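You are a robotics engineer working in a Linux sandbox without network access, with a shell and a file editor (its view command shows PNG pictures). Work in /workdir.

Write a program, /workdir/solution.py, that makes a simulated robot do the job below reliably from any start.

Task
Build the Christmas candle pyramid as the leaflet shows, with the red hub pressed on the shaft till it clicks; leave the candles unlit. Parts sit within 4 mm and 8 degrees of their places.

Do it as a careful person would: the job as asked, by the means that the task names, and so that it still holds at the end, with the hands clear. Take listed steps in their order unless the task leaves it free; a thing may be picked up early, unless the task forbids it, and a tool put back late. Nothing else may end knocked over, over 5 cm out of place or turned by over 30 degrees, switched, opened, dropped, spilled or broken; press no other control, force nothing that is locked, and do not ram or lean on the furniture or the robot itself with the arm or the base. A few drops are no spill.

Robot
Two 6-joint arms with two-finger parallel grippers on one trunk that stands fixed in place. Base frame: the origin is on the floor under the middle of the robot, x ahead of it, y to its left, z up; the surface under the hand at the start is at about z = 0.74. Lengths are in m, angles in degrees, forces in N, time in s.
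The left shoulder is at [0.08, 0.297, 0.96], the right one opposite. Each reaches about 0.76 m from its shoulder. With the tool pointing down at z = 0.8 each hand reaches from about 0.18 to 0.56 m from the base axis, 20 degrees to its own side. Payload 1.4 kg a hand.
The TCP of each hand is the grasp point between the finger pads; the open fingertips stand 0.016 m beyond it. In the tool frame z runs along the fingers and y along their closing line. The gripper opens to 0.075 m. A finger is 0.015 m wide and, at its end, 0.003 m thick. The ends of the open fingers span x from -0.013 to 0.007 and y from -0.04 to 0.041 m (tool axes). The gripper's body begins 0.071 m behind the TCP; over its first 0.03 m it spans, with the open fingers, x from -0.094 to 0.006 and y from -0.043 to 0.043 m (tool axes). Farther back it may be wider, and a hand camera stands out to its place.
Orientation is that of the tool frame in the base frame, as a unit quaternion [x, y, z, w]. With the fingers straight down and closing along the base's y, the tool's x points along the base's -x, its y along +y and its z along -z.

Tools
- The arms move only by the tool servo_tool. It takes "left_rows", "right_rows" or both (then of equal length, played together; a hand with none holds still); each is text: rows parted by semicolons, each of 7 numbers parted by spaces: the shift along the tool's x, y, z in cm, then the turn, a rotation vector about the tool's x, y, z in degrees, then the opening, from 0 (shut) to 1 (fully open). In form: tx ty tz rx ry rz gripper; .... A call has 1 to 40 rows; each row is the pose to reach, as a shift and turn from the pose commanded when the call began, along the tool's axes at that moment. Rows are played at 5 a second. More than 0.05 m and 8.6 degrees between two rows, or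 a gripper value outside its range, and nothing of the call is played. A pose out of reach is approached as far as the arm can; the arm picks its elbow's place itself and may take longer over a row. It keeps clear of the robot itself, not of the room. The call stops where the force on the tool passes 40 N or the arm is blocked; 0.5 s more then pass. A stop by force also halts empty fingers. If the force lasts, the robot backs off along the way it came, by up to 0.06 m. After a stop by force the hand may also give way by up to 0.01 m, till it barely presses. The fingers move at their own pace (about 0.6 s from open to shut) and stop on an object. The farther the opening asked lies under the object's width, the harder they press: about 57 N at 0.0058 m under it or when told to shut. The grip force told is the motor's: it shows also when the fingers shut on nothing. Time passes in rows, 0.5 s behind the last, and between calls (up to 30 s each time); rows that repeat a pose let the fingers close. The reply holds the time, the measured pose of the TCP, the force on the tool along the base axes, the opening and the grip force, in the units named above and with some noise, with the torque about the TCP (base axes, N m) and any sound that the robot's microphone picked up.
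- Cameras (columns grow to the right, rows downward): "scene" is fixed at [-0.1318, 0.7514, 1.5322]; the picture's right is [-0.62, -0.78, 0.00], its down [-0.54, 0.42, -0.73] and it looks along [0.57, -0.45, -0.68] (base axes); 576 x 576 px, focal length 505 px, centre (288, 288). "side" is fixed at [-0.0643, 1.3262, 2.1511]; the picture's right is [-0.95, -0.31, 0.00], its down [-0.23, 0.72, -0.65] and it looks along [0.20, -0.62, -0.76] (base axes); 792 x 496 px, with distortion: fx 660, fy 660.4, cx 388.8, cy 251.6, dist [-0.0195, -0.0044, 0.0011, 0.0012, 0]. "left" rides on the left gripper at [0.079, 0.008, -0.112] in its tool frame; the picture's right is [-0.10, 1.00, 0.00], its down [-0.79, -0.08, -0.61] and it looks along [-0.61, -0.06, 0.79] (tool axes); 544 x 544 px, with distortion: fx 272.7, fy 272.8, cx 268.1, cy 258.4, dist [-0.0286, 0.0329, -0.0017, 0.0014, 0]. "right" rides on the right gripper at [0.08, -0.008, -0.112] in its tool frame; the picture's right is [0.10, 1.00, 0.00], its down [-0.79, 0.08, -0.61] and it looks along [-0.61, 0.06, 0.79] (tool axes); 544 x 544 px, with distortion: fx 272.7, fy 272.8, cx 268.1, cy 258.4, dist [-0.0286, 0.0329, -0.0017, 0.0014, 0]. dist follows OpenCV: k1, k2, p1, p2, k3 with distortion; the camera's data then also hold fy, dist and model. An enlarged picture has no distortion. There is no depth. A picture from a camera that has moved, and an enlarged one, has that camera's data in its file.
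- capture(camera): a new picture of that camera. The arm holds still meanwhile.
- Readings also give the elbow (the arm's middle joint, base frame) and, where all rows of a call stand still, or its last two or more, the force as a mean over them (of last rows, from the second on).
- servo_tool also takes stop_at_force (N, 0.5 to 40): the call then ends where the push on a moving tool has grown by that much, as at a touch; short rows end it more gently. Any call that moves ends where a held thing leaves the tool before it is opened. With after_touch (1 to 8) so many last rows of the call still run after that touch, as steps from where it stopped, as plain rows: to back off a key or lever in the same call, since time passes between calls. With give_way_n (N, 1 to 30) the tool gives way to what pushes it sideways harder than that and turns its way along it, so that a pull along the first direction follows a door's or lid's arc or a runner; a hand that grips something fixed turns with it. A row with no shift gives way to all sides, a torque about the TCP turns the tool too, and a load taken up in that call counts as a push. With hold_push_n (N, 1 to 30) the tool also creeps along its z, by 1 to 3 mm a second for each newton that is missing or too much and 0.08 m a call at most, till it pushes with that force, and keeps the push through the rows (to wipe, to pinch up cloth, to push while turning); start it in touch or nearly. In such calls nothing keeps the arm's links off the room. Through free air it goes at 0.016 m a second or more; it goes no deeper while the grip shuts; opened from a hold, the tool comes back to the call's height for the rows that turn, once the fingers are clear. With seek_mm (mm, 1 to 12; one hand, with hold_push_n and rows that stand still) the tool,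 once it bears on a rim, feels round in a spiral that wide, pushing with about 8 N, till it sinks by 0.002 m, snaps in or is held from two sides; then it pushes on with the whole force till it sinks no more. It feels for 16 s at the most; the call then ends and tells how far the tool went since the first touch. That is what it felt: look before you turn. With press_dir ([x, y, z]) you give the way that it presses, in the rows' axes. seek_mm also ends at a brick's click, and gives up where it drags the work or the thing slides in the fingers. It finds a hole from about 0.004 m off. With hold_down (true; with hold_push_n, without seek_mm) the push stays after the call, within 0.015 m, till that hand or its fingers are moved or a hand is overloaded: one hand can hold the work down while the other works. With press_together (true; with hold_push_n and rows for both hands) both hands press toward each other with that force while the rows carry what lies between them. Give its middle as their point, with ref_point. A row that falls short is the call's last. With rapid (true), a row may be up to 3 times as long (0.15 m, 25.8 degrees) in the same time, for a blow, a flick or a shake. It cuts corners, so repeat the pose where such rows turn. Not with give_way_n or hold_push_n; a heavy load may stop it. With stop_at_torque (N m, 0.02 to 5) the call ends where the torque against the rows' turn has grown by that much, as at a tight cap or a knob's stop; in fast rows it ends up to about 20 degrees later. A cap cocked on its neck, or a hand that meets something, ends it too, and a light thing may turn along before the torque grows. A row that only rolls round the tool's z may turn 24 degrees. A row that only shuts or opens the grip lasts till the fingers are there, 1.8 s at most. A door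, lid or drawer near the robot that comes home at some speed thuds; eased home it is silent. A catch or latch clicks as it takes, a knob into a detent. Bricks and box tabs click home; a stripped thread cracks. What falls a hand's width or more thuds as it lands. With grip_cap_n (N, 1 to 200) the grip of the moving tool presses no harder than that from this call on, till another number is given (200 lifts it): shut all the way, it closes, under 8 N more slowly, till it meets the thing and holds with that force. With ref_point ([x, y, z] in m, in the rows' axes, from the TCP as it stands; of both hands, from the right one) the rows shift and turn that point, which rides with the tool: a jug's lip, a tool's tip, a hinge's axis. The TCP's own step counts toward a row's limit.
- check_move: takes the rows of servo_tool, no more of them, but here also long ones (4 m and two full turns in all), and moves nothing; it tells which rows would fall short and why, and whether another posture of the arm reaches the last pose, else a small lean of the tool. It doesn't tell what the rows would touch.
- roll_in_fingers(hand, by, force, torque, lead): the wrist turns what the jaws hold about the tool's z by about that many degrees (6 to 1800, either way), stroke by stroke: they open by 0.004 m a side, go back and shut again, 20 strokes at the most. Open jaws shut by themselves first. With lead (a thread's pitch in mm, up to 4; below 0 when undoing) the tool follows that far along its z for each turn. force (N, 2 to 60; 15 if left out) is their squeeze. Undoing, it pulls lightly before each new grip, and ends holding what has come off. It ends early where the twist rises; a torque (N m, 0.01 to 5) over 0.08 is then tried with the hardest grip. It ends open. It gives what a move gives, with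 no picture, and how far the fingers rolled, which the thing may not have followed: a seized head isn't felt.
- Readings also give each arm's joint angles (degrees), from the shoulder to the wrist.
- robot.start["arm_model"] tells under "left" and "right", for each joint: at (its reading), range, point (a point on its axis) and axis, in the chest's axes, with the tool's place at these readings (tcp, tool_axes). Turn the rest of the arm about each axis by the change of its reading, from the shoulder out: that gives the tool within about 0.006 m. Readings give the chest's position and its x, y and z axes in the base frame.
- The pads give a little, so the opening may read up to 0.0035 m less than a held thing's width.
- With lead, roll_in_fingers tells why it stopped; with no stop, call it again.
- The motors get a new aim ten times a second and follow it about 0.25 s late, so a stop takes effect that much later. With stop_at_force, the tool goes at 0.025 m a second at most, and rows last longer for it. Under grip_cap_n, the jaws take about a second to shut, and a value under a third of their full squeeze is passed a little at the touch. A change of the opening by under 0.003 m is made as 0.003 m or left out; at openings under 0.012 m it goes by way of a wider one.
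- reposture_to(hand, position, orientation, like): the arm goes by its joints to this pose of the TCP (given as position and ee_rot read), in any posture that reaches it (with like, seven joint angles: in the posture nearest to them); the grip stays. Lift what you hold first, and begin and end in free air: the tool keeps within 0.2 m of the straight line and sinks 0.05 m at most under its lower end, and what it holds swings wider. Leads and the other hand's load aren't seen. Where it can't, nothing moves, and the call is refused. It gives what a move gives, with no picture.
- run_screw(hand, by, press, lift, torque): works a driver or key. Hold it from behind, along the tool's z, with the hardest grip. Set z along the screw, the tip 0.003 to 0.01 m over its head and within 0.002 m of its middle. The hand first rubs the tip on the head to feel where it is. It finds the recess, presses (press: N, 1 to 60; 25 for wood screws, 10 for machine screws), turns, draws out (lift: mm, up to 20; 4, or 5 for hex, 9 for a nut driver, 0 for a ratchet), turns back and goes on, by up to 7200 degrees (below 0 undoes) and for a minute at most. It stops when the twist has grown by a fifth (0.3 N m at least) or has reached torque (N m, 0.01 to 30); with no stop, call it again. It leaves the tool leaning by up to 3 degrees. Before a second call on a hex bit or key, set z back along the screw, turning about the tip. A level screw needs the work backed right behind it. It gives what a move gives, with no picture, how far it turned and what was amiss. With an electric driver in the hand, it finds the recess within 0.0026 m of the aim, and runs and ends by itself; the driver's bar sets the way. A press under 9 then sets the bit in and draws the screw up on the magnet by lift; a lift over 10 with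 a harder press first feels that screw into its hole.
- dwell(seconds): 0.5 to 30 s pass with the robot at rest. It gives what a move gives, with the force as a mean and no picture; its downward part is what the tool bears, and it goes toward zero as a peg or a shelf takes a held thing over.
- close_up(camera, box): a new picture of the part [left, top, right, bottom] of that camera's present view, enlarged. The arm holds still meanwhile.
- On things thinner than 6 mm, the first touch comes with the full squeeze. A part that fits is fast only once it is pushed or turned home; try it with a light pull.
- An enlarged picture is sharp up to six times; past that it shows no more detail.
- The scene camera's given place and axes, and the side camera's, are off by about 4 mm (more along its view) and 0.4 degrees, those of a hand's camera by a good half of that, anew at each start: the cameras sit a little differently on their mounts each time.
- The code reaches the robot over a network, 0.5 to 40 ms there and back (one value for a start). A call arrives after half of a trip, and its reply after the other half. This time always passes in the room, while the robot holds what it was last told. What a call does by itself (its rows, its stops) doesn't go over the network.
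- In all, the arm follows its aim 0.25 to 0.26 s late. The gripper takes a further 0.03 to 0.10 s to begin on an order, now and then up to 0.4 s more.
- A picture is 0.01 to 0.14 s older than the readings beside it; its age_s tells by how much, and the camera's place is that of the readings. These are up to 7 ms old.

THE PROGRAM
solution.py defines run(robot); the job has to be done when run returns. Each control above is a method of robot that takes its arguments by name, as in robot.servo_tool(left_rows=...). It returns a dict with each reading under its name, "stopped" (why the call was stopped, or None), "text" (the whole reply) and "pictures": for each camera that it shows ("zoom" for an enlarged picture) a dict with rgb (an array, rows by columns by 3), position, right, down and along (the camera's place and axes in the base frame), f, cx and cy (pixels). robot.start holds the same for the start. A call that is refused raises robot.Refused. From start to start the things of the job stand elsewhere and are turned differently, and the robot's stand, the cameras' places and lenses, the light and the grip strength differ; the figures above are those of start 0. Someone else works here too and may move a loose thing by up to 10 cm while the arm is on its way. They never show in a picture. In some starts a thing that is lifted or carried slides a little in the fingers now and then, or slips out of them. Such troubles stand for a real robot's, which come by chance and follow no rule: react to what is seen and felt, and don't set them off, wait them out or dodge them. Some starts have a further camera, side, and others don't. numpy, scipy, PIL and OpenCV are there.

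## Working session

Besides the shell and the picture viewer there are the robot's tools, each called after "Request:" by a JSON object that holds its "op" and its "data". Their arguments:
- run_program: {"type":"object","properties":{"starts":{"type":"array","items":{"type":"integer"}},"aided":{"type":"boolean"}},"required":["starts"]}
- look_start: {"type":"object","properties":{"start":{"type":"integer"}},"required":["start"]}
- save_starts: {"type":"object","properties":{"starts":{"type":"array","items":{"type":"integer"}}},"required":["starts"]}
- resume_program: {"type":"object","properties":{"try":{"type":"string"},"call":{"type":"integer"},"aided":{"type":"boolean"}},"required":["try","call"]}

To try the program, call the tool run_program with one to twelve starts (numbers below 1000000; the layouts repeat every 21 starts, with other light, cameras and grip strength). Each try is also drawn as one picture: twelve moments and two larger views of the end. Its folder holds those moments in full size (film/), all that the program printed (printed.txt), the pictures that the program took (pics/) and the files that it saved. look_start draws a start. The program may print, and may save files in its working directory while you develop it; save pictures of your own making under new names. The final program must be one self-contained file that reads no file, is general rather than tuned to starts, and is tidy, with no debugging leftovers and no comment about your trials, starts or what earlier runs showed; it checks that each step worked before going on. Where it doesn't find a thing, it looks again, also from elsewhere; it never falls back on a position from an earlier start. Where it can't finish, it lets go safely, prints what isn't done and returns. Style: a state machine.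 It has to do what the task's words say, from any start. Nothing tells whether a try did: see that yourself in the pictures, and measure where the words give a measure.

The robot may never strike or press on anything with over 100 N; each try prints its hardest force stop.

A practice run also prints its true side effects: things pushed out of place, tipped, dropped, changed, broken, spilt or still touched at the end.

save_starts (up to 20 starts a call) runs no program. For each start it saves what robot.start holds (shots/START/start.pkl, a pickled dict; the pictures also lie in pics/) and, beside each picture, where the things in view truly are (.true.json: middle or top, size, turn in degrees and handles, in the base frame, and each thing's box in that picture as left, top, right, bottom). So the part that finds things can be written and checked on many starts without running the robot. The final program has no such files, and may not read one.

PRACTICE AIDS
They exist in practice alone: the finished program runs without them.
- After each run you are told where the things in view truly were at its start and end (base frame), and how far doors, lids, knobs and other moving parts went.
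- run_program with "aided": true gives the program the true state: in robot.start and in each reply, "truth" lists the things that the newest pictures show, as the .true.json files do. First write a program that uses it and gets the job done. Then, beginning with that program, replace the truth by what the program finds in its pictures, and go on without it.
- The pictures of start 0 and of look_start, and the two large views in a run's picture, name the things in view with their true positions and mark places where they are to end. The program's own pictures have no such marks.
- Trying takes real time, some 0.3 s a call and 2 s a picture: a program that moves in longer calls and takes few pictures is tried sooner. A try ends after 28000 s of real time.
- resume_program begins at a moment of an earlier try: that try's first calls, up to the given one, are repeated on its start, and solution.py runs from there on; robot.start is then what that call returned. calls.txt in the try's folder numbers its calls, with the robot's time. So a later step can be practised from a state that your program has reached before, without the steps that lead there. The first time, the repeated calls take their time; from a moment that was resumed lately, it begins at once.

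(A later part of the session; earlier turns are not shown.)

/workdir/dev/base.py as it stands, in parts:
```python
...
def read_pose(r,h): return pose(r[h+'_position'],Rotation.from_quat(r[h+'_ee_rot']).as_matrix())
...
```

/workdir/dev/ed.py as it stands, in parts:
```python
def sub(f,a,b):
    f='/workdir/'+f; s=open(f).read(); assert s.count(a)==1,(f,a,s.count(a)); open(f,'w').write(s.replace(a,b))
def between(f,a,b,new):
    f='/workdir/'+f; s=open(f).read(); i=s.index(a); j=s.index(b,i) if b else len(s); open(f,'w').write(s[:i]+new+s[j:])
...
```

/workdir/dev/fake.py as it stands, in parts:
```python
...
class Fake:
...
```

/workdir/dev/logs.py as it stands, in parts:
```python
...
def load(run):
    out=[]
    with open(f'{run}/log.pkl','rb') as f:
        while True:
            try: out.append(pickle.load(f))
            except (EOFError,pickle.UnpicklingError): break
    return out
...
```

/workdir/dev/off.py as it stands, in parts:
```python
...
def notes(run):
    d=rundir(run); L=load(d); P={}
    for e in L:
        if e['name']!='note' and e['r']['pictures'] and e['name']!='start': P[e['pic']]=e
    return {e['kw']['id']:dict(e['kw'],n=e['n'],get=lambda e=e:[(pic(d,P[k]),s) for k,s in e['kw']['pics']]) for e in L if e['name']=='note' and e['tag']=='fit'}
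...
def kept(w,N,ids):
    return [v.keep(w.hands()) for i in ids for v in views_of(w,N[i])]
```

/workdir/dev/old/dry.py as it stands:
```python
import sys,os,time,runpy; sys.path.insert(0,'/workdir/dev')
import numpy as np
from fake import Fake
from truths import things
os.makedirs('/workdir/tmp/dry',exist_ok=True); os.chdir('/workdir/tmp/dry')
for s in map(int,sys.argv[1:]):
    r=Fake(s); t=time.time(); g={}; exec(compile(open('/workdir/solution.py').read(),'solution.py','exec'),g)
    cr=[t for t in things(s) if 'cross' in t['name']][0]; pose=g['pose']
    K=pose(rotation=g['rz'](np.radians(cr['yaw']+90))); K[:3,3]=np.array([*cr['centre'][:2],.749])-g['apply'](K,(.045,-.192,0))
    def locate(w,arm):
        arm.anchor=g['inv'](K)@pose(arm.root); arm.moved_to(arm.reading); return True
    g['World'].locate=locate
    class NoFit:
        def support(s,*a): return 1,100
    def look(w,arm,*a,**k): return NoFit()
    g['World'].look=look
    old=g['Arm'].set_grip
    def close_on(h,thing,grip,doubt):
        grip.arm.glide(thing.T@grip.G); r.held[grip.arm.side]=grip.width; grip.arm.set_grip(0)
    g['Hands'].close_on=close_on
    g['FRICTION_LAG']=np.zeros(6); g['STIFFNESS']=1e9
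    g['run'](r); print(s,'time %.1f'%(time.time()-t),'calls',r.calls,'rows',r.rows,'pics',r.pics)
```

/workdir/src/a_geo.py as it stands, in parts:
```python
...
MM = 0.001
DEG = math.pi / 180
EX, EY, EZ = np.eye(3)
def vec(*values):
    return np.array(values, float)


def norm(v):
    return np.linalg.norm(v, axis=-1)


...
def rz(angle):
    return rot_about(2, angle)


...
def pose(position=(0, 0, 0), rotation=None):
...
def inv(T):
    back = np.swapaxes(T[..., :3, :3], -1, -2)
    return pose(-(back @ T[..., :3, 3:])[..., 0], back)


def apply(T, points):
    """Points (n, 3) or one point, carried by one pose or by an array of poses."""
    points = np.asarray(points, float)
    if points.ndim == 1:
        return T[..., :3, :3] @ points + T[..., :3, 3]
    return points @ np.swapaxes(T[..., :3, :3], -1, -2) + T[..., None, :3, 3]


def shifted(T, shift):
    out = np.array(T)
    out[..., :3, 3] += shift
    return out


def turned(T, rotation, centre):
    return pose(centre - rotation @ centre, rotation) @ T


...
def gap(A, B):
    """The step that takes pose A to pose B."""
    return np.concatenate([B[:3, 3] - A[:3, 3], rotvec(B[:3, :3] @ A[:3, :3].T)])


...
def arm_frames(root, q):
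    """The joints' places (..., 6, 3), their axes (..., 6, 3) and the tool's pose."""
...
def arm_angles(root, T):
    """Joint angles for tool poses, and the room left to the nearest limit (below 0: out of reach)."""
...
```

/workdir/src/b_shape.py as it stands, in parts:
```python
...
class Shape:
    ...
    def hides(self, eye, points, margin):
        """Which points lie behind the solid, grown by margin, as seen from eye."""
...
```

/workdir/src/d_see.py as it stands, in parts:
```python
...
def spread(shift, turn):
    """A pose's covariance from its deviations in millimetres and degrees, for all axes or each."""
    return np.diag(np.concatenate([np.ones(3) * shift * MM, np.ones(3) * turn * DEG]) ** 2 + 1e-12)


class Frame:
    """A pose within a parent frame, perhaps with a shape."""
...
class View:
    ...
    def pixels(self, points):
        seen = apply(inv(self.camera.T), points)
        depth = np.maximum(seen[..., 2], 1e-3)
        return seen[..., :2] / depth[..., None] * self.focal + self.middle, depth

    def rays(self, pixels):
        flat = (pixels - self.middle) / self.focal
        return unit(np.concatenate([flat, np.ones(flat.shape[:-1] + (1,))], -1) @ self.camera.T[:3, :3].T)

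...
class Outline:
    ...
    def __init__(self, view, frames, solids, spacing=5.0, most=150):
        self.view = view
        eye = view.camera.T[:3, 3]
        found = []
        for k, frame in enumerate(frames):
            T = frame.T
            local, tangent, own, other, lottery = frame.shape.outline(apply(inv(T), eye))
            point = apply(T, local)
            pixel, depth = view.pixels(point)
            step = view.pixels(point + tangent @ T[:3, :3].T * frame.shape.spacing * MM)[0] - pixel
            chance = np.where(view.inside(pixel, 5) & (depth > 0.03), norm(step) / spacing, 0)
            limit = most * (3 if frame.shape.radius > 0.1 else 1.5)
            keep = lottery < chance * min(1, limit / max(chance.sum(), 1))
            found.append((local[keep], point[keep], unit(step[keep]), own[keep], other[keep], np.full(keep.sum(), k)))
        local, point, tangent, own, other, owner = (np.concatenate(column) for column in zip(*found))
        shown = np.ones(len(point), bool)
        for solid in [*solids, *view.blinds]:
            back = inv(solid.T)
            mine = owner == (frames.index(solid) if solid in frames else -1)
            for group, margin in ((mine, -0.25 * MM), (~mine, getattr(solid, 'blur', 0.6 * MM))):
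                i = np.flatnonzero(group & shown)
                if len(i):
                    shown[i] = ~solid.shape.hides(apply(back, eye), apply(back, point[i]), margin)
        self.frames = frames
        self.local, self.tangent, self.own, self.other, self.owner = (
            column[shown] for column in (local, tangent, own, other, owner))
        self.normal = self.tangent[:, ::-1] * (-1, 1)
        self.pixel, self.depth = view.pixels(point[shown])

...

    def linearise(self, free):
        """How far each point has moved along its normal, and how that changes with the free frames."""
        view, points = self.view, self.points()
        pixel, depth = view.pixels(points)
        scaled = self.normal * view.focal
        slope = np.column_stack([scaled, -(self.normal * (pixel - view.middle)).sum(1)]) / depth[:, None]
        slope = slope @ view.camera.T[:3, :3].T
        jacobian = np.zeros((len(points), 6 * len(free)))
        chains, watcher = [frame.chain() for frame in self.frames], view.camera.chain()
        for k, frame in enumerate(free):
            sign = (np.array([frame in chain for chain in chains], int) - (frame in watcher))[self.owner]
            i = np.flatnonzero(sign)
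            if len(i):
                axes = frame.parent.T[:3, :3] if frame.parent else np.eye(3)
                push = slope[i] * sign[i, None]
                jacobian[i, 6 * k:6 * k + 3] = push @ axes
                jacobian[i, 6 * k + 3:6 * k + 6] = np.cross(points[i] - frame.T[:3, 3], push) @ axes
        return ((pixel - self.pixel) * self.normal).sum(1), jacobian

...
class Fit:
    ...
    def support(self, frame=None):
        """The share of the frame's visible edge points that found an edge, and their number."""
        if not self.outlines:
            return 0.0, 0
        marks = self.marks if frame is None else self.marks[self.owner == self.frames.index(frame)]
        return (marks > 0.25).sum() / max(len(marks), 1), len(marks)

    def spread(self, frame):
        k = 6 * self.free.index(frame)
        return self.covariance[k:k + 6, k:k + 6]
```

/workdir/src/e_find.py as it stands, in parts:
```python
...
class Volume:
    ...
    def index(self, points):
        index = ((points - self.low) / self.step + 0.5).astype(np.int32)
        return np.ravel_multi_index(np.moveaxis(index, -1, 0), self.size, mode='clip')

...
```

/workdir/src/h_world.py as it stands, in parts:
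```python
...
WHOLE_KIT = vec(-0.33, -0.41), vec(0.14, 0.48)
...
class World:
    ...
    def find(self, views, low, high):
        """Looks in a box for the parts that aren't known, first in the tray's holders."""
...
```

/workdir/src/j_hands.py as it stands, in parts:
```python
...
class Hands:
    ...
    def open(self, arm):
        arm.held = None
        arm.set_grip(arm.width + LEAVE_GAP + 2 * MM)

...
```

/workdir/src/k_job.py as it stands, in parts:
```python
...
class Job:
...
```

```bash
cd /workdir && grep -v "^     " runs/031_start7/dev.txt | sed -n '/== steer call 5[0-9][0-9]/,$p' | cut -c1-160 | grep -v "confirm\|== plan\|== choose\|== verify\|rotor\|== surv\|== recov" | head -130
```

```text
== steer call 563 cpu 104
   stroke base base left lean 23 at [-100.08    3.29   26.26] 75 [0. 0. 0.] share 1.00 9.8
   grasp miss [-3.12 -0.66  7.59]
   grasp miss [-3.09 -0.65  7.26]
   grasp miss [-2.91 -0.68  6.97]
   grasp miss [-2.9  -0.75  6.64]
   width 0.0 8.0
!! trouble Lost('the base is not where it was') 
   route candle 10.2 [('left', 15, array([-0., -0., 56.]))] turn 75 6.3s
== steer call 621 cpu 115
   stroke base base left lean 23 at [-100.08    3.29   26.26] 75 [0. 0. 0.] share 1.00 9.8
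   grasp miss [-2.18  0.22  7.44]
   grasp miss [-2.14  0.05  7.31]
   grasp miss [-2.11  0.15  7.04]
   grasp miss [-1.99  0.12  6.75]
!! trouble Blocked('stopped in row 1 (left hand): the force on the tool passed its limit at 53 N (the readings are from after the stop); the commanded pose is n
   route candle 10.2 [('left', 15, array([-0., -0., 56.]))] turn 75 4.9s
== steer call 679 cpu 125
   stroke base base left lean 23 at [ -3.29 100.08  26.26] 75 [0. 0. 0.] share 1.00 9.3
   grasp miss [-0.26 -2.82  3.23]
   grasp miss [-0.18 -2.73  3.17]
   grasp miss [-0.14 -2.62  3.25]
   grasp miss [-0.07 -2.58  3.32]
   width 10.1 8.0
   steered 72.95723504985865 [ 4.45 14.59  0.  ] [2.27 3.76 6.55]
   moved [ 5.2 12.8  0. ] [-0.05  0.05 72.97]
   route candle 12.5 [('left', 30, array([ 0.,  0., 56.]))] turn 0 2.2s
== take call 702 cpu 128
   grasp miss [ 4.17  5.12 -6.99]
   grasp miss [ 2.04  2.95 -4.11]
   grasp miss [ 2.19  3.88 -3.79]
   grasp miss [ 2.01  2.75 -1.48]
   width 12.9 14.0
   route candle 12.4 [] turn 0 0.0s
== put call 723 cpu 129
   put left lean 31 [ 60.18 103.     5.91] 12.4
   eyes 2 [array([ 0.02,  0.07, -1.  ]), array([ 0.97, -0.09, -0.24])] 0.27372144730397585
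   at [  1.35   0.78 -14.18] [ 0.2 -0.8  0. ] short [-0.24 -3.64  3.2 ] [-5.49 -0.6   0.42]
   at [-0.53 -2.19 -2.54] [-0.72  0.06  0.  ] short [-0.5  -2.76  2.52] [-0.11 -0.51  1.8 ]
   at [ 2.01 -3.25 -0.57] [-0.77 -0.53  0.  ] short [ 0.62 -2.73  5.14] [ 4.75  1.57 -0.43]
   at [-2.13 -4.23 -6.04] [-1.1   0.09  0.  ] short [-1.6  -2.51  2.39] [-4.88 -0.27 -0.67]
   at [-3.1  -0.91  0.06] [ 0.13  0.67 -0.  ] short [-2.58 -1.86 -0.69] [5.54 0.68 2.98]
   at [ 0.94 -4.27 -3.45] [-1.  -0.3  0. ] short [-0.18 -3.86  3.75] [ 2.47  0.89 -0.06]
   at [-0.58 -2.02 -4.57] [-0.89 -0.    0.  ] short [-0.86 -3.54  3.62] [-6.18 -0.92  0.61]
   at [ 0.1  -0.52  2.46] [-0.51  0.14  0.  ] short [-0.47 -2.68  1.69] [ 3.56  1.23 -0.25]
   at [ 0.26 -0.53 11.98] [-0.38  0.03  0.  ] short [-0.37 -2.64  4.19] [-2.89 -1.71  3.55]
   final [ 0.07 -0.27 -1.06  0.12  0.46 -0.  ] at [85.25  0.11  7.06]
== steer call 770 cpu 132
   stroke base base left lean 24 at [ -3.29 100.49  25.46] -75 [0. 0. 0.] share 1.00 10.8
   grasp miss [3.26 0.86 1.91]
   grasp miss [3.04 1.02 1.91]
   grasp miss [2.42 1.4  1.78]
   grasp miss [2.31 1.46 1.81]
   width 10.5 8.0
   steered -72.68781933319585 [-5.69 -2.42  0.  ] [-10.23  -2.18   7.15]
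   moved [ 2.66 -3.43  0.03] [ -0.02   0.02 -68.11]
== steer call 793 cpu 133
   stroke base base left lean 23 at [ -3.29 100.08  26.26] 0 [-48.33   0.     0.  ] share 1.00 9.3
   grasp miss [ 0.42 -1.96  2.76]
   grasp miss [ 0.28 -1.96  2.89]
   grasp miss [ 0.3  -1.92  2.76]
   grasp miss [ 0.3  -1.83  2.92]
   width 10.1 8.0
   steered 0.1794999709880686 [-28.19   2.05   0.  ] [ 7.95 -1.22  0.01]
   moved [-28.47   2.25  -0.  ] [0.   0.02 1.56]
== steer call 815 cpu 134
   stroke base base left lean 24 at [ -3.29 100.49  25.46] 0 [-19.86   0.     0.  ] share 1.00 11.1
   grasp miss [-0.21 -1.55  2.96]
   grasp miss [-0.13 -1.51  2.94]
   grasp miss [-0.08 -1.48  2.85]
   grasp miss [-0.05 -1.44  2.84]
   width 10.5 8.0
   steered -0.026910937579319342 [0.47 1.1  0.  ] [ 7.54 -0.73 -0.3 ]
   moved [-0.34 -0.98  0.  ] [-0.    0.01  0.73]
   route candle 12.9 [('left', 15, array([-0., -0., 56.]))] turn 0 3.1s
== take call 837 cpu 137
   grasp miss [ 1.57  3.54 -6.2 ]
   grasp miss [ 0.89  3.14 -5.08]
   grasp miss [ 0.24  3.52 -3.9 ]
   grasp miss [-0.08  2.05 -1.31]
   width 12.5 14.0
   route candle 12.9 [] turn 0 0.0s
== put call 857 cpu 138
   put left lean 15 [-1.7  99.43  6.01] 12.9
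   eyes 2 [array([ 0.  ,  0.24, -0.97]), array([ 0.95,  0.07, -0.31])] 0.2723105088140314
   at [ -0.74  -4.35 -14.71] [-2.09  0.72  0.  ] short [-0.42 -3.68  2.2 ] [-5.97 -1.12  0.32]
   at [-1.61 -2.28 -2.94] [-0.93  0.44  0.  ] short [-1.19 -3.33  2.21] [3.38 0.22 1.24]
   at [ 0.04 -4.37 -3.02] [-0.95  0.1   0.  ] short [-0.23 -3.92  2.34] [-3.57 -0.53 -0.75]
   at [-0.08 -4.05 -3.  ] [-1.05  0.26  0.  ] short [-0.08 -3.85  3.6 ] [ 1.49  0.76 -1.38]
   at [0.2  0.17 4.51] [-0.85  0.16  0.  ] short [ 0.08 -3.79  3.63] [ 5.96  1.42 -0.52]
   at [-0.12 -0.59 12.2 ] [-0.37  0.31  0.  ] short [ 0.61 -1.93  3.48] [4.13 0.54 4.35]
   final [-0.05 -0.14 -0.45 -0.07  0.25  0.  ] at [ 0.08 85.12  6.45]
== steer call 891 cpu 140
   stroke base base left lean 24 at [-100.49    3.29   25.46] 0 [-19.33   0.     0.  ] share 1.00 11.1
   grasp miss [-2.61 -0.94  7.08]
   grasp miss [-2.52 -0.92  6.67]
   grasp miss [-2.28 -1.04  6.38]
!! trouble Blocked('stopped in row 2 (left hand): the force on the tool passed its limit at 46 N (the readings are from after the stop); the commanded pose is n
== steer call 945 cpu 145
   stroke base base left lean 23 at [-100.08    3.29   26.26] 0 [-19.78   0.     0.  ] share 1.00 9.9
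   grasp miss [-3.82  3.71  8.61]
   grasp miss [-3.64  3.65  8.34]
!! trouble Blocked('stopped in row 2 (left hand): the force on the tool passed its limit at 47 N (the readings are from after the stop); the commanded pose is n
   route candle 11.9 [('right', 48, array([ 0., -0., 56.]))] turn 0 3.0s
== take call 996 cpu 154
   grasp miss [-3.33  5.96  2.22]
   grasp miss [-2.02  4.13  0.81]
   grasp miss [-3.11  1.   -2.05]
   grasp miss [ 0.26  1.84 -1.58]
   width 12.5 14.0
   route candle 12.1 [] turn 0 0.0s
== put call 1016 cpu 155
   put right lean 49 [ 41.46 -65.24   6.  ] 12.1
   eyes 2 [array([ 0.17,  0.84, -0.52]), array([ 0.58, -0.51, -0.63])] 0.2731323365568247
   at [ -7.67   4.21 -17.11] [-0.32  0.77  0.  ] short [-7.38  2.9  -0.44] [-8.84 -5.56 -0.45]
   at [-6.64  4.49 -3.68] [0.28 0.47 0.  ] short [-6.37  3.53  1.07] [-8.53 -6.25 -0.05]
   at [-5.33  1.98 -4.47] [ 0.45  0.44 -0.  ] short [-7.6   3.64  0.87] [2.28 0.67 0.04]
   at [-0.04  2.01 -0.21] [ 0.57 -0.36 -0.  ] short [-4.94  4.27  5.11] [ 9.9   7.18 -0.23]
   at [-2.46 -1.71 -0.49] [ 0.16  0.05 -0.  ] short [-6.89  3.11  0.58] [2.53 2.17 0.54]
   at [-0.62  1.23 -2.92] [ 0.73 -0.43 -0.  ] short [-5.53  4.34  4.82] [ 8.95  6.46 -1.65]
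   at [-3.42 -1.67 -1.17] [0.21 0.37 0.  ] short [-6.57  3.22  0.28] [-8.84 -6.35  0.95]
   at [-0.2   0.09 -2.8 ] [ 0.74 -0.35 -0.  ] short [-5.93  4.41  5.34] [ 9.65  6.78 -1.94]
   at [-4.15 -0.12 -2.38] [0.24 0.68 0.  ] short [-6.71  4.3   0.21] [-5.   -3.64 -0.09]
   at [-0.43  1.75 -3.58] [ 0.69 -0.14 -0.  ] short [-4.79  4.98  5.38] [ 7.38  5.01 -0.97]
   at [-3.83 -0.99 -0.04] [ 0.65  0.29 -0.  ] short [-7.41  3.87  2.39] [7.16 4.2  1.42]
   at [-1.01  0.19 -5.23] [ 0.72 -0.21 -0.  ] short [-5.25  4.38  5.09] [ 7.4   4.81 -2.07]
   at [-1.66 -2.57 -0.02] [ 0.61  0.21 -0.  ] short [-6.4   3.94  2.29] [-2.75 -0.88 -1.55]
   at [-0.49 -0.44 -4.66] [ 0.82 -0.23 -0.  ] short [-5.6   4.48  5.23] [ 7.57  5.32 -0.97]
   at [-3.39 -0.17 -3.13] [ 0.63  0.4  -0.  ] short [-6.27  3.94 -0.08] [-6.36 -4.88 -0.11]
   at [-0.48  0.31 -5.61] [ 0.93 -0.27 -0.  ] short [-5.43  4.11  4.5 ] [ 6.67  4.79 -0.19]
```

```bash
cd /workdir/dev && cat logs.py; cat > fr.py <<'E'
from base import *
import glob,pickle
np.set_printoptions(precision=2,suppress=True,linewidth=190)
def moves(d):
    L=load(d); out={'left':[],'right':[]}; cmd={s:read_pose(L[0]['r'],s) for s in out}; root={s:vec(.06,.3 if s=='left' else -.3,.96) for s in out}
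    for e in L:
        if e['name']!='servo_tool': continue
        s=next(k[:-5] for k in e['kw'] if k.endswith('_rows')); r=e['r']
        rows=np.array([[float(v) for v in x.split()] for x in e['kw'][s+'_rows'].split(';')])
        P=cmd[s]@pose(rows[:,:3]/100,Rotation.from_rotvec(rows[:,3:6]*DEG).as_matrix())
        Q=arm_angles(root[s],np.concatenate([[cmd[s]],P]))[0]; read=arm_angles(root[s],read_pose(r,s))[0]
        if 'out of reach' in r['text']: break
        cmd[s]=read_pose(r,s) if r['stopped'] else P[-1]
        out[s].append(dict(n=e['n'],Q=Q,read=read,F=np.array(r[s+'_contact_force']),stop=bool(r['stopped']),w=r[s+'_gripper_width'],gf=r[s+'_grip_force']))
    return out
def grav(q):
    points,axes,T=arm_frames(np.zeros(3),q)
    weights=((points[...,2,:],4,1),(points[...,3,:],7,2),(apply(T,(-0.035,0,-0.11)),9,5))
    return sum((np.cross(at[...,None,:]-points,-EZ*weight)*axes).sum(-1)*(np.arange(6)<=last) for at,weight,last in weights)
if __name__=='__main__':
  D={}
  for d in sorted(glob.glob('/workdir/runs/031_*')):
    M=moves(d); D[d]=M
    for s,m in M.items():
        print(d[-7:],s,len(m))
        e=np.array([x['Q'][-1]-x['read'] for x in m])/DEG; rd=np.array([x['read'] for x in m]); g=grav(rd)
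        mv=np.diff(rd,axis=0,prepend=rd[:1])/DEG
        last=np.array([x['Q'][-1]-x['Q'][max(-3,-len(x['Q']))] for x in m])/DEG
        o=[]
        for j in range(6):
            i=(np.abs(last[:,j])>.5)&(np.abs(mv[:,j])>.3)&(np.sign(last[:,j])==np.sign(mv[:,j]))
            if i.sum()<8: o.append('-'); continue
            X=np.c_[np.ones(i.sum()),g[i,j],np.sign(last[i,j])]; y=e[i,j]; w=np.ones(len(y))
            for _ in range(8): c=np.linalg.lstsq(X*w[:,None],y*w,rcond=None)[0]; r=y-X@c; w=1/np.sqrt(1+(r/(2*np.median(np.abs(r))+1e-3))**2)
            o.append('c%5.2f g%5.2f f%5.2f sd%4.2f'%(*c,1.48*np.median(np.abs(r))))
        print('   ',' | '.join(o))
  pickle.dump(D,open('/workdir/tmp/moves.pkl','wb'))
E
export OMP_NUM_THREADS=1; python3 fr.py
```

```text
import pickle, glob, os, functools, numpy as np, cv2
def load(run):
    out=[]
    with open(f'{run}/log.pkl','rb') as f:
        while True:
            try: out.append(pickle.load(f))
            except (EOFError,pickle.UnpicklingError): break
    return out
@functools.lru_cache(None)
def numbers(run):
    return sorted({int(os.path.basename(f).split('_')[0]) for f in glob.glob(f'{run}/pics/*.png')})
def picfile(run,e,cam=None):
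    cam=cam or list(e['r']['pictures'])[0]
    return f"{run}/pics/{numbers(run)[e['pic']]:03d}_{cam}.png"
def pic(run,e,cam=None):
    cam=cam or list(e['r']['pictures'])[0]
    p=dict(e['r']['pictures'][cam])
    p['rgb']=cv2.imread(picfile(run,e,cam))[:,:,::-1].copy()
    return p
_start0 left 72
    c-0.09 g 0.00 f 0.02 sd0.11 | c 0.11 g-0.02 f 0.26 sd0.18 | c-0.07 g 0.01 f 0.09 sd0.30 | c-0.02 g-0.20 f 0.19 sd0.30 | c 0.08 g-0.60 f 0.22 sd0.11 | c 0.06 g 2.96 f 0.35 sd0.17
_start0 right 26
    c-0.11 g 0.00 f 0.10 sd0.11 | c 0.21 g-0.02 f 0.15 sd0.12 | c-0.28 g 0.04 f 0.01 sd0.15 | c 0.08 g-0.05 f 0.15 sd0.16 | c 0.06 g-0.17 f 0.27 sd0.13 | c 0.06 g 2.38 f 0.32 sd0.16
start12 left 196
    c-0.08 g 0.00 f-0.01 sd0.14 | c 0.11 g-0.00 f 0.17 sd0.22 | c-0.18 g-0.04 f 0.12 sd0.32 | c 0.23 g 0.06 f 0.17 sd0.39 | c 0.07 g-0.35 f 0.26 sd0.15 | c-0.04 g 0.06 f 0.34 sd0.24
start12 right 87
    c-0.03 g 0.00 f 0.02 sd0.13 | c 0.27 g-0.02 f 0.17 sd0.20 | c-0.53 g 0.07 f 0.05 sd0.28 | c 0.30 g-0.48 f 0.11 sd0.21 | c-0.05 g-0.91 f 0.23 sd0.16 | c-0.01 g-2.87 f 0.25 sd0.18
start19 left 222
    c 0.08 g 0.00 f 0.07 sd0.22 | c 0.06 g 0.01 f 0.22 sd0.28 | c 0.28 g-0.09 f 0.16 sd0.49 | c 0.05 g-0.18 f 0.21 sd0.40 | c-0.02 g-0.33 f 0.19 sd0.14 | c-0.06 g 0.11 f 0.31 sd0.24
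start19 right 250
    c-0.14 g 0.00 f 0.03 sd0.20 | c 0.03 g 0.01 f 0.19 sd0.32 | c 0.31 g-0.12 f 0.14 sd0.46 | c 0.02 g 0.08 f 0.28 sd0.43 | c 0.01 g-0.64 f 0.27 sd0.16 | c 0.12 g 1.75 f 0.38 sd0.23
_start2 left 257
    c 0.08 g 0.00 f 0.11 sd0.24 | c-1.37 g 0.13 f 0.21 sd0.80 | c-0.17 g 0.12 f 0.19 sd0.61 | c-0.74 g 1.03 f 0.31 sd0.90 | c-0.06 g-0.46 f 0.16 sd0.41 | c-0.06 g-3.18 f 0.24 sd0.22
_start2 right 179
    c-0.04 g 0.00 f 0.05 sd0.21 | c 0.20 g-0.00 f 0.21 sd0.35 | c-0.25 g-0.01 f 0.13 sd0.35 | c 0.20 g-0.12 f 0.20 sd0.31 | c-0.11 g-0.39 f 0.26 sd0.24 | c-0.28 g-3.67 f 0.31 sd0.43
_start7 left 341
    c-0.06 g 0.00 f 0.04 sd0.23 | c-0.66 g 0.08 f 0.19 sd0.53 | c 0.94 g-0.30 f 0.07 sd0.40 | c 0.33 g-0.10 f 0.34 sd0.44 | c 0.08 g-1.57 f 0.21 sd0.45 | c 0.24 g-4.72 f 0.34 sd0.38
_start7 right 194
    c 0.12 g 0.00 f 0.07 sd0.33 | c 0.28 g-0.10 f 0.20 sd0.27 | c-1.50 g 0.44 f 0.05 sd0.41 | c-0.06 g-0.56 f 0.25 sd0.33 | c 0.23 g-0.64 f 0.24 sd0.31 | c 0.01 g 2.06 f 0.44 sd0.24
_start9 left 226
    c 0.07 g 0.00 f 0.08 sd0.18 | c-1.22 g 0.13 f 0.17 sd0.69 | c 0.98 g-0.21 f 0.13 sd0.53 | c-0.72 g 0.81 f 0.34 sd0.70 | c-0.26 g 0.14 f 0.25 sd0.45 | c 0.01 g-1.75 f 0.29 sd0.26
_start9 right 215
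    c 0.10 g 0.00 f 0.04 sd0.22 | c-0.11 g 0.01 f 0.11 sd0.21 | c 0.51 g-0.14 f 0.06 sd0.36 | c 0.10 g-0.10 f 0.27 sd0.23 | c 0.09 g-0.12 f 0.23 sd0.20 | c-0.09 g 1.74 f 0.28 sd0.18
```

```bash
cd /workdir/dev && cat > fr2.py <<'E'
from fr import *
D=pickle.load(open('/workdir/tmp/moves.pkl','rb'))
for k in ('7','9'):
  M=D['/workdir/runs/031_start'+k]; print(k,'stops',[x['n'] for s in M for x in M[s] if x['stop']])
  for s,m in M.items():
    root=vec(.06,.3 if s=='left' else -.3,.96)
    n=np.array([x['n'] for x in m]); A=arm_frames(root,np.array([x['Q'][-1] for x in m]))[2]; B=arm_frames(root,np.array([x['read'] for x in m]))[2]
    d=np.array([gap(b,a) for a,b in zip(A,B)])/vec(MM,MM,MM,DEG,DEG,DEG)
    for a in range(0,n.max(),150):
        i=(n>=a)&(n<a+150)
        if i.sum()>3: print(s,a,i.sum(),np.median(d[i],0),d[i].std(0)[:3])
E
export OMP_NUM_THREADS=1; python3 fr2.py
```

```text
7 stops [639, 906, 957]
left 0 28 [-0.22 -0.08 -0.89 -0.13  0.03  0.15] [2.9  0.75 1.15]
left 150 45 [-0.21 -0.87 -0.6  -0.11  0.08  0.08] [1.27 0.79 1.68]
left 300 39 [-0.01 -0.94 -0.59 -0.09 -0.   -0.11] [1.04 0.84 1.97]
left 450 45 [ 0.36 -0.76  0.12 -0.17  0.09  0.01] [1.69 2.6  3.18]
left 600 47 [-0.25 -1.79  1.64 -1.11  0.04  0.21] [1.87 3.74 5.27]
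left 750 57 [ 0.49 -2.42  2.02 -0.94  0.06  0.2 ] [5.01 1.79 3.77]
left 900 27 [ 0.15 -0.46  5.46  0.   -0.53 -0.04] [3.14 3.7  6.4 ]
left 1050 4 [-0.39 -0.64  5.22  0.15 -0.08  0.23] [2.33 0.74 0.36]
left 1200 33 [-1.61 -1.12  6.13  0.36 -0.5   0.46] [1.54 1.21 0.98]
left 1350 16 [-0.9  -1.68  5.75  0.3  -0.53  0.5 ] [1.7  1.02 1.11]
right 0 31 [ 0.68  0.47  0.13  0.19 -0.24  0.02] [1.5  1.11 2.81]
right 150 9 [ 0.27  0.51 -0.32  0.09 -0.03  0.18] [0.88 1.01 1.08]
right 300 15 [-0.35  0.42 -1.07  0.18 -0.04 -0.1 ] [1.02 1.12 1.01]
right 450 9 [-1.39 -0.04 -0.62  0.06  0.09 -0.04] [1.46 1.13 2.25]
right 600 13 [ 0.29 -0.29 -0.61  0.18 -0.09 -0.25] [0.96 1.   1.1 ]
right 900 29 [-3.83  3.58  1.97  0.61 -0.05  0.4 ] [1.68 1.91 1.89]
right 1050 44 [-4.72  5.29  3.49  0.48 -0.01  0.38] [0.8  0.72 2.05]
right 1200 24 [-2.42  2.3   1.33  0.46 -0.03  0.72] [1.24 1.44 1.5 ]
right 1350 17 [-2.59  2.54  1.56  0.49  0.01  0.66] [1.25 1.35 1.37]
9 stops [760]
left 0 13 [ 0.72 -0.5   0.08 -0.12  0.02  0.17] [1.13 1.09 1.11]
left 150 30 [ 0.04 -0.54 -0.5  -0.06 -0.02 -0.04] [1.62 1.4  1.92]
left 300 11 [ 0.55 -0.27 -1.07 -0.07 -0.26  0.2 ] [1.22 1.47 1.45]
left 450 45 [ 0.26  0.11 -0.96  0.01  0.04 -0.16] [1.04 1.81 1.79]
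left 600 23 [-0.13 -0.09  0.   -0.26  0.08 -0.23] [1.22 1.08 1.47]
left 750 47 [ 3.06 -1.8   3.39 -1.02 -1.74  0.13] [ 6.86  4.22 10.03]
left 900 35 [ 3.54 -2.01  3.99 -1.07 -1.87  0.2 ] [2.16 1.36 4.16]
left 1050 22 [ 4.13 -2.69  3.52 -1.16 -1.95  0.23] [1.78 1.11 3.52]
right 0 46 [ 0.47 -0.31 -0.04  0.   -0.05 -0.16] [1.2  1.13 1.73]
right 150 24 [ 0.34 -0.19  0.22 -0.    0.02 -0.1 ] [1.44 1.22 2.21]
right 300 44 [ 0.57  0.21  0.18  0.04 -0.18 -0.06] [1.3  1.02 1.64]
right 450 13 [-0.24  0.02  0.61  0.15 -0.15 -0.3 ] [1.12 1.11 1.15]
right 600 34 [ 0.    0.16  1.01  0.06 -0.03 -0.01] [0.83 1.07 1.61]
right 750 15 [-0.91  2.51 -0.63  0.12  0.16 -0.06] [0.96 1.07 0.7 ]
right 900 21 [-1.02  2.23  0.03  0.28  0.01  0.24] [0.89 1.04 0.82]
right 1050 18 [-0.89  1.78 -0.15  0.13  0.14  0.21] [1.33 0.88 0.85]
```

```bash
cd /workdir/dev && grep -n "hub" ../runs/031_start9/dev.txt | sed -n '12,50p' | cut -c1-130; sed -n '/def turntable_shape/,/^def /p;/def hub_shape/,/^def /p;/def paddle_shape/,/^def /p;/def cross_shape/,/^def /p' ../src/c_parts.py; cat > t1.py <<'E'
from base import *
for e in load('/workdir/runs/031_start9'):
    if e['name']!='note' and e['n']==758: print([k for k in e['r']], e['r'].get('heard'))
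E
python3 t1.py
```

```text
803:       hub       0.96/475   0.1   0.0  -0.1  -0.0   0.1  -0.1 | sd   0.2   0.2   0.3   0.5   0.4   0.4
808:       hub       0.93/682   0.1   0.0  -0.0   0.1  -0.1   0.0 | sd   0.7   0.7   0.3   0.5   0.5   2.9
816:       hub       0.96/360  -0.1   0.1   0.0   0.3  -0.1   0.1 | sd   0.8   0.8   0.4   0.6   0.7   3.5
820:       hub       0.94/324  -0.0  -0.0   0.0  -0.0  -0.0  -0.1 | sd   0.7   0.7   0.3   0.5   0.5   2.6
863:   confirm hub 0.93/378 [ 1.03  0.45 -1.59 -0.02  0.    2.15]
868:       hub       0.95/328  -0.0  -0.3   0.4   0.2   0.2  -0.1 | sd   1.3   1.2   0.9   0.8   0.8   3.0
872:       hub       0.94/311   0.6  -0.8   0.1   0.3   0.3  -0.0 | sd   0.9   0.9   0.6   0.6   0.6   2.3
911:   confirm hub 0.92/207 [-2.19 -0.06 -0.27 -0.02 -0.02 -0.38]
916:       hub       0.96/325   0.6   0.4  -0.1  -0.9   0.2  -0.1 | sd   1.1   1.0   0.9   0.7   0.7   3.0
920:       hub       0.93/305   0.6  -0.9   0.0   0.5   0.3   0.1 | sd   0.8   0.8   0.6   0.5   0.5   2.3
925:       hub       0.92/311  -0.1  -0.0  -0.0  -0.0  -0.0  -0.0 | sd   0.7   0.6   0.4   0.4   0.4   1.8
930:       hub       0.91/317   0.3   0.3   0.0  -0.2   0.1  -0.2 | sd   0.6   0.5   0.4   0.4   0.4   1.5
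935:       hub       0.91/320   0.0   0.1   0.0  -0.1  -0.0  -0.1 | sd   0.5   0.5   0.3   0.4   0.4   1.4
976:   confirm hub 0.88/228 [-1.52 -1.47 -0.13  0.01 -0.03 -0.79]
982:       hub       0.96/330   0.8   0.6   0.1  -0.2  -0.4   0.4 | sd   1.1   1.1   0.9   0.7   0.7   3.0
986:       hub       0.92/299   0.8  -0.7  -0.0   0.4   0.3   0.1 | sd   0.8   0.8   0.6   0.5   0.5   2.3
991:       hub       0.91/310  -0.1  -0.1  -0.0   0.0  -0.1   0.1 | sd   0.7   0.6   0.4   0.4   0.4   1.8
996:       hub       0.91/316   0.3   0.3   0.0  -0.2   0.1  -0.1 | sd   0.6   0.6   0.4   0.4   0.4   1.5
1001:       hub       0.92/319   0.0   0.0  -0.0  -0.0  -0.0  -0.2 | sd   0.5   0.5   0.3   0.4   0.4   1.4
1042:   confirm hub 0.85/185 [-1.39 -1.26 -0.11  0.02 -0.02 -1.81]
1046:!! trouble NoWay('the hub cannot be pressed home') 
1081:   confirm hub 0.92/583 [ 0.04  0.28  0.09  0.01 -0.03  0.49]
1085:!! trouble NoWay('the hub cannot be pressed home') 
1120:   confirm hub 0.96/205 [ 0.31 -0.22  0.39  0.03 -0.01 -0.61]
1124:!! trouble NoWay('the hub cannot be pressed home') 
1159:   confirm hub 0.86/125 [ 0.16  0.14 -0.45  0.   -0.02  0.23]
1163:!! trouble NoWay('the hub cannot be pressed home') 
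1198:   confirm hub 0.89/478 [-0.07  0.13  0.33  0.01 -0.03  0.47]
1202:!! trouble NoWay('the hub cannot be pressed home') 
1237:   confirm hub 0.91/469 [ 0.3  -0.03 -0.31  0.02 -0.01  0.1 ]
1241:!! trouble NoWay('the hub cannot be pressed home') 
def cross_shape():
    s = Shape()
    for k in range(2):
        s.prism(rectangle(-85.2, 85.2, -10.7, 10.7, 5.5), 0, 9, TEAK, pose(rotation=rz((k + 0.5) * math.pi / 2)))
    for centre in ring(73.5, 4, math.pi / 4):
        s.disc(centre, 5, 9, HOLE, TEAK)
    s.lathe([(17, 0), (17, 9), (13.7, 11.5), (13.7, 22.5), (12.2, 24)], TEAK)
    return s.disc((0, 0), 4.9, 24, HOLE, TEAK).done(4)


def turntable_shape():
def turntable_shape():
    s = Shape().lathe([(55.9, 13.9), (55.9, 23.05)], WHITE, creases=(1,))
    s.lathe([(2.5, 0), (3.7, 2), (3.7, 13.9)], PINE)
    s.lathe([(4, 23.05), (4, 163), (3, 164), (2.5, 164), (2.5, 177.6), (1.3, 180)], PINE)
    for centre in ring(35, 3, math.pi):
        s.disc(centre, 3.4, 23.05, HOLE, WHITE)
    return s.done(3)


def hub_shape():
def hub_shape():
    s = Shape().lathe([(27, 0), (28.9, 2), (28.9, 20)], RED, creases=(2,))
    s.lathe([(7, 20), (5, 24), (8, 31), (6.2, 36.6), (4.2, 38)], RED)
    for k in range(6):
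        s.mark(rectangle(13.2, 24.8, -3.7, 3.7) @ rz(k * math.pi / 3)[:2, :2].T, 20, HOLE, RED)
    return s.done(6)


def pillar_shape():
def paddle_shape():
    """Origin at the middle of the tenon's end; x along the stem, z up."""
    along = pose((0, 0, 0), vec((0, 0, 1), (1, 0, 0), (0, 1, 0)))
    s = Shape().prism(rectangle(-5, 5, 13, 23.7, 0.7), -5.1, 56.7, PINE, along, sharp=False)
    s.box(-5.1, 5.1, -3.1, 3.1, 0, 13, PINE, sharp=False)
    half = vec((52.3, 9), (96, 21.8), (99.5, 21.4), (102.4, 19.4), (106.8, 12.8), (110.7, 4.7))
    s.prism(np.vstack([half * (1, -1), half[::-1]]), -1, 1, PINE, pose((0, 0, 18.3), rx(30.5 * DEG)), sharp=False)
    return s.done()


def finger_shape(side):
['stopped', 'text', 'time_s', 'left_position', 'left_ee_rot', 'left_contact_force', 'left_wrist_torque', 'left_gripper_width', 'left_grip_force', 'left_joint angles', 'left_elbow', 'right_position', 'right_ee_rot', 'right_contact_force', 'right_wrist_torque', 'right_gripper_width', 'right_grip_force', 'right_joint angles', 'right_elbow', "left joints allow a turn about the tool's z of", 'chest position', 'chest axes', 'head pan, tilt', 'heard', 'pictures'] snap
```

```bash
cd /workdir && ls runs | awk -F_ '{a[$1]=a[$1]" "$2} END{for(k in a) print k":"a[k]}' | sort | sed 's/start//g' | tail -14; ls dev; du -sh runs; df -h /workdir | tail -1; cat dev/ed.py; sed -n 1,45p src/c_parts.py
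```

```text
018: 10 20
019: 10 20
020: 0 6
021: 6
022: 6
023: 6
024: 6
025: 6
026: 1 10 11 2 3 4 5 7 8 9
027: 12 13 14 15 16 17 18 19 20 8
028: 12 9
029: 0 12 15 17 2 20
030: 7
031: 0 12 19 2 7 9
all.sh
base.py
calls.py
cq.py
cq2.py
d.sh
dims.py
dry.py
e1.py
e2.py
ed.py
expG.py
expH.py
fake.py
fr.py
fr2.py
hook.py
jq.py
lk.py
lm.py
logs.py
mk.sh
mm.py
mont.py
o1.py
off.py
old
ortho.py
proj.py
rec.py
replay.py
t1.py
t2.py
truths.py
why.py
world.py
zoom.py
3.6G	runs
/dev/vda        252G  5.3G   76G   7% /
def sub(f,a,b):
    f='/workdir/'+f; s=open(f).read(); assert s.count(a)==1,(f,a,s.count(a)); open(f,'w').write(s.replace(a,b))
def between(f,a,b,new):
    f='/workdir/'+f; s=open(f).read(); i=s.index(a); j=s.index(b,i) if b else len(s); open(f,'w').write(s[:i]+new+s[j:])
A,B,C,Dd,E,F,G,H,I,J,K=('src/'+n+'.py' for n in 'a_geo b_shape c_parts d_see e_find f_arm g_plan h_world i_grips j_hands k_job'.split())


# ---------------------------------------------------------------------------------------------
# The kit. The world frame is the tray's: origin on its top, x away from the robot, y to the left.
# ---------------------------------------------------------------------------------------------

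TABLE_EDGE = -265 * MM


def tray_shape():
    """The board with its racks for pillars, candles, figures and paddles."""
    s = Shape(2.5, 4.5).box(-212, 129.6, -380, 380, -9, 0, TRAY, foot=False)
    s.box(-102, -74, -290, -124, 0, 12, TRAY).box(-176, -148, -215, -39, 0, 12, TRAY).box(-178, -146, -16, 128, 0, 10, TRAY)
    for y in (0, 56, 112):
        s.disc((-162, y), 3.5, 10, HOLE, TRAY)
    for x in (-140.1, -4.1):
        s.box(x - 12.9, x + 12.7, 153, 337, 0, 20, TRAY).box(x + 44.2, x + 49.8, 153, 337, 0, 19.8, TRAY)
        for y in (170, 245, 320):
            s.mark(rectangle(x - 6.1, x + 6.1, y - 3.9, y + 3.9), 20, HOLE, TRAY)
    return s.done()


def base_shape():
    s = Shape(1.5, 5).prism(ring(102.7 / math.cos(math.pi / 8), 8, math.pi / 8), 0, 18, TEAK)
    for centre in ring(73.5, 4, math.pi / 4):
        s.disc(centre, 4.6, 18, HOLE, TEAK)
    for centre in ring(85, 4):
        s.disc(centre, 7.4, 18, HOLE, BRASS).disc(centre, 15, 18, BRASS, TEAK)
    return s.disc((0, 0), 4.2, 18, HOLE, BRASS).disc((0, 0), 8, 18, BRASS, TEAK).done(4)


def cross_shape():
    s = Shape()
    for k in range(2):
        s.prism(rectangle(-85.2, 85.2, -10.7, 10.7, 5.5), 0, 9, TEAK, pose(rotation=rz((k + 0.5) * math.pi / 2)))
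    for centre in ring(73.5, 4, math.pi / 4):
        s.disc(centre, 5, 9, HOLE, TEAK)
    s.lathe([(17, 0), (17, 9), (13.7, 11.5), (13.7, 22.5), (12.2, 24)], TEAK)
    return s.disc((0, 0), 4.9, 24, HOLE, TEAK).done(4)


def turntable_shape():
    s = Shape().lathe([(55.9, 13.9), (55.9, 23.05)], WHITE, creases=(1,))
    s.lathe([(2.5, 0), (3.7, 2), (3.7, 13.9)], PINE)
    s.lathe([(4, 23.05), (4, 163), (3, 164), (2.5, 164), (2.5, 177.6), (1.3, 180)], PINE)
```

```bash
cd /workdir/dev && cp -r ../src old/src_b && head -c 1200 truths.py; echo; head -c 1500 e2.py; echo; head -c 1000 o1.py; ls ../shots | head -3; ls ../shots/0
```

```text
import json,glob,sys
def things(s):
    out=[]
    for f in glob.glob(f'/workdir/shots/{s}/pics/*.true.json'):
        for t in json.load(open(f))['things']:
            if not any(o['name']==t['name'] and o['centre']==t['centre'] for o in out): out.append(t)
    return sorted(out,key=lambda t:(t['name'],t['centre']))
if __name__=='__main__':
    for s in sys.argv[1:]:
        print('start',s)
        for t in things(s): print('  ',t['name'],t['centre'],t['size'],t['yaw'],t['tilt'],t['foot_top_z'], {k:v for k,v in t.items() if k not in('name','centre','size','yaw','tilt','foot_top_z','box')} or '')

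from ed import *
sub(C,"return s.disc((0, 0), 2.8, 0, HOLE, RED, -1).done(6)","return s.done(6)")
# ---- find
between(E,"def twins(frame):","def detect(",'''def twins(frame):
    """Poses with nearly the same outline: a flat part turned over, the squat hub upright at any turn."""
    shape, poses = frame.shape, []
    if shape.flat:
        poses = [frame.T @ turned(pose(), rx(math.pi), np.median(shape.skin, axis=0))]
    elif shape.symmetry == 6:
        poses = pose(frame.middle - shape.centre if frame.T[2, 2] > 0.9 else frame.middle * (1, 1, 0), rz(np.arange(4) * 15 * DEG))
    return [frame] + [Frame(T, None, shape) for T in poses]


def best_fit(frames, views, solids, doubt, reaches):
    """Refines some frames. Returns the one of most merit and the share of its edges that the views bear out."""
    marks = [refine(frame, views, solids, doubt, reaches) for frame in frames]
    k = np.argmax([merit for _, merit in marks])
    return frames[k], marks[k][0]


def slid_poses(thing, views, rng, count=14):
    """Poses, told by their colours, into which a thing may have slid and swung between the pads that hold it."""
    shape, size = thing.shape, rng.choice((0.15, 0.4, 1), (20000, 1))
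    local = pose(rng.normal(0, 0.6 * shape.radius, (len(size), 3)) * (1, 0, 1) * size, ry(rng.normal(0, size[:, 0]))) @ thing.local
    T = np.float32(thing.parent.T @ local[shape.distance(apply(inv(local), (-0.003, 0, 0.006))) < 4 * MM][:4000])
    points, stuff, weight = probes(shape, rng)
  
from off import *
job=job_at('025'); w=job.world; job.step=job.steps[2]; arm=w.arms[0]
score,seat,T=job.router().seating(0.0); print(score,seat.T[:3,3],T[:3,:3])
sp=w.space(arm)
for h in (0,10,22,35,50,80,120,160):
    q,room=arm.angles(shifted(T,EZ*h*MM)); print(h,q/DEG,'%.2f'%room,sp.clearance(q,arm.width)*1000,sp.clearance(q,arm.width,arm.load())*1000)
print('start',sp.clearance(arm.q,arm.width,arm.load()),arm.q/DEG)
for h in (0,10,22,35,50,80,120,160):
    q,room=arm.angles(shifted(arm.hand.T,EZ*h*MM)); print(h,q/DEG,'%.2f'%room,sp.clearance(q,arm.width)*1000,sp.clearance(q,arm.width,arm.load())*1000)
0
1
10
pics
start.pkl
```

```bash
cd /workdir/dev && cat > e1.py <<'E'
from ed import *
sub(Dd,'''    def linearise(self, free):''','''    def weights(self):
        """An edge with the same stuff on both sides often doesn't show, so little hangs on its being found."""
        view, points = self.view, self.points()
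        eye, faint = view.camera.T[:3, 3], self.own == self.other
        beside = view.rays(view.pixels(points)[0] + self.normal * (1.2 * MM * view.focal[0] / self.depth)[:, None])
        for k, frame in enumerate(self.frames):
            i = np.flatnonzero((self.owner == k) & (self.other < 0))
            if len(i) and frame.shape.radius < 0.1:
                faint[i] = frame.shape.hides(apply(inv(frame.T), eye), apply(inv(frame.T), eye + beside[i]), 0)
        return np.where(faint, 0.25, 1)

    def linearise(self, free):''')
sub(Dd,'''        self.frames = frames

    def gather''','''        self.frames, self.weights = frames, np.concatenate([o.weights() for o in self.outlines] + [np.zeros(0)])

    def gather''')
between(Dd,"        marks = self.marks if frame is None","    def spread(self, frame)",'''        mine = np.ones(len(self.owner), bool) if frame is None else self.owner == self.frames.index(frame)
        return self.weights[mine & (self.marks > 0.25)].sum() / max(self.weights[mine].sum(), 1), mine.sum()

''')
sub(E,'''    """Poses with nearly the same outline: a flat part turned over, the squat hub upright at any turn."""''','''    """Poses with nearly the same outline: a flat part turned over, the squat hub upright at any turn,
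    a lying part end for end."""''')
sub(E,'''    return [frame] + [Frame(T, None, shape) for T in poses]''','''    elif abs(frame.T[2, 2]) < 0.5:
        poses = shifted(turned(frame.T, rz(math.pi), frame.middle), np.outer((-14, -7, 0, 7, 14), frame.T[:3, 2] * (1, 1, 0)) * MM)
    return [frame] + [Frame(T, None, shape) for T in poses]''')
E
python3 e1.py; grep -n "def shifted" -A6 ../src/a_geo.py; grep -n "def turned" -A5 ../src/a_geo.py; cat > sv.py <<'E'
# sv.py RUNDIR... : the first survey again, against the truth
from off import *
from truths import things as true_things
import base as _b
NAMES={'base':'pyramid base','turntable':'turntable','snowman':'snowman','tree':'fir tree','pillar':'pillar','cross':'cross','paddle':'paddle','candle':'candle','hub':'hub'}
for run in sys.argv[1:]:
    k=int(run.split('start')[1]); r=Fake(k%21,False); r.n=0; job=Job(r); w=job.world; N=notes(run)
    ids=[i for i in N if not N[i]['loose'] and len(N[i]['pics'])==2 and N[i]['n']<=45]
    views=kept(w,N,ids); stand=N[ids[3]]['after']['arms'][0]['stand']
    for p in w.parts: p.known=False; p.parent=None
    got=[]; _b.log=log=lambda *a: got.append(a); t0=time.time()
    for _ in range(3):
        if len(w.things)<len(w.parts): w.find(views,*WHOLE_KIT)
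    bad=[]; off=[]
    T=[t for t in true_things(k) if any(v in t['name'] for v in NAMES.values())]
    b=next(t for t in T if 'base' in t['name']); shift=job.base.middle-apply(stand,np.array(b['centre']))
    for t in T:
        n=next(n for n,v in NAMES.items() if v in t['name']); c=apply(stand,np.array(t['centre']))+shift
        P=[p for p in w.things if p.kind.name==n]
        mid=lambda p: apply(p.T,(p.shape.skin.min(0)+p.shape.skin.max(0))/2)
        p=min(P,key=lambda p:norm(mid(p)-c),default=None); d=norm(mid(p)-c)*1000 if p else 999
        if d>9 or n in('tree','snowman') and abs(math.acos(min(1,p.T[2,2]))/DEG-t['tilt'])>12: bad.append('%s %.0f tilt %.0f/%.0f'%(n,d,math.acos(min(1,p.T[2,2]))/DEG if p else 0,t['tilt']))
    sh={}
    for g in got:
        if g[0].strip()=='found': sh[g[1]]=min(sh.get(g[1],9),float(g[2]))
    print(run,len(w.things),'%.0fs'%(time.time()-t0),' '.join('%s %.2f'%(n[:4],v) for n,v in sh.items()),'BAD' if bad else '',bad or '',flush=True)
E
export OMP_NUM_THREADS=1 OPENBLAS_NUM_THREADS=1; (python3 sv.py 031_start12 026_start10 026_start11 > ../tmp/sv1.txt 2>&1 &  python3 sv.py 027_start15 027_start16 027_start20 > ../tmp/sv2.txt 2>&1; wait); cat ../tmp/sv1.txt ../tmp/sv2.txt
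```

```text
104:def shifted(T, shift):
105-    out = np.array(T)
106-    out[..., :3, 3] += shift
107-    return out
108-
109-
110-def turned(T, rotation, centre):
110:def turned(T, rotation, centre):
111-    return pose(centre - rotation @ centre, rotation) @ T
112-
113-
114-def nudged(T, step):
115-    """The pose shifted by step[:3] and turned about its own origin by step[3:], in the outer axes."""
031_start12 21 29s base 0.90 cand 0.72 pill 0.61 tree 0.67 hub 0.97 cros 0.79 turn 0.85 snow 0.89 padd 0.86 BAD ['pillar 9 tilt 0/0']
Traceback (most recent call last):
  File "/workdir/dev/sv.py", line 13, in <module>
    if len(w.things)<len(w.parts): w.find(views,*WHOLE_KIT)
                                   ~~~~~~^^^^^^^^^^^^^^^^^^
  File "h_world.py", line 268, in find
  File "e_find.py", line 275, in detect
  File "e_find.py", line 236, in twins
  File "a_geo.py", line 106, in shifted
ValueError: non-broadcastable output operand with shape (3,) doesn't match the broadcast shape (5,3)
Traceback (most recent call last):
  File "/workdir/dev/sv.py", line 13, in <module>
    if len(w.things)<len(w.parts): w.find(views,*WHOLE_KIT)
                                   ~~~~~~^^^^^^^^^^^^^^^^^^
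  File "h_world.py", line 268, in find
  File "e_find.py", line 275, in detect
  File "e_find.py", line 236, in twins
  File "a_geo.py", line 106, in shifted
ValueError: non-broadcastable output operand with shape (3,) doesn't match the broadcast shape (5,3)
```

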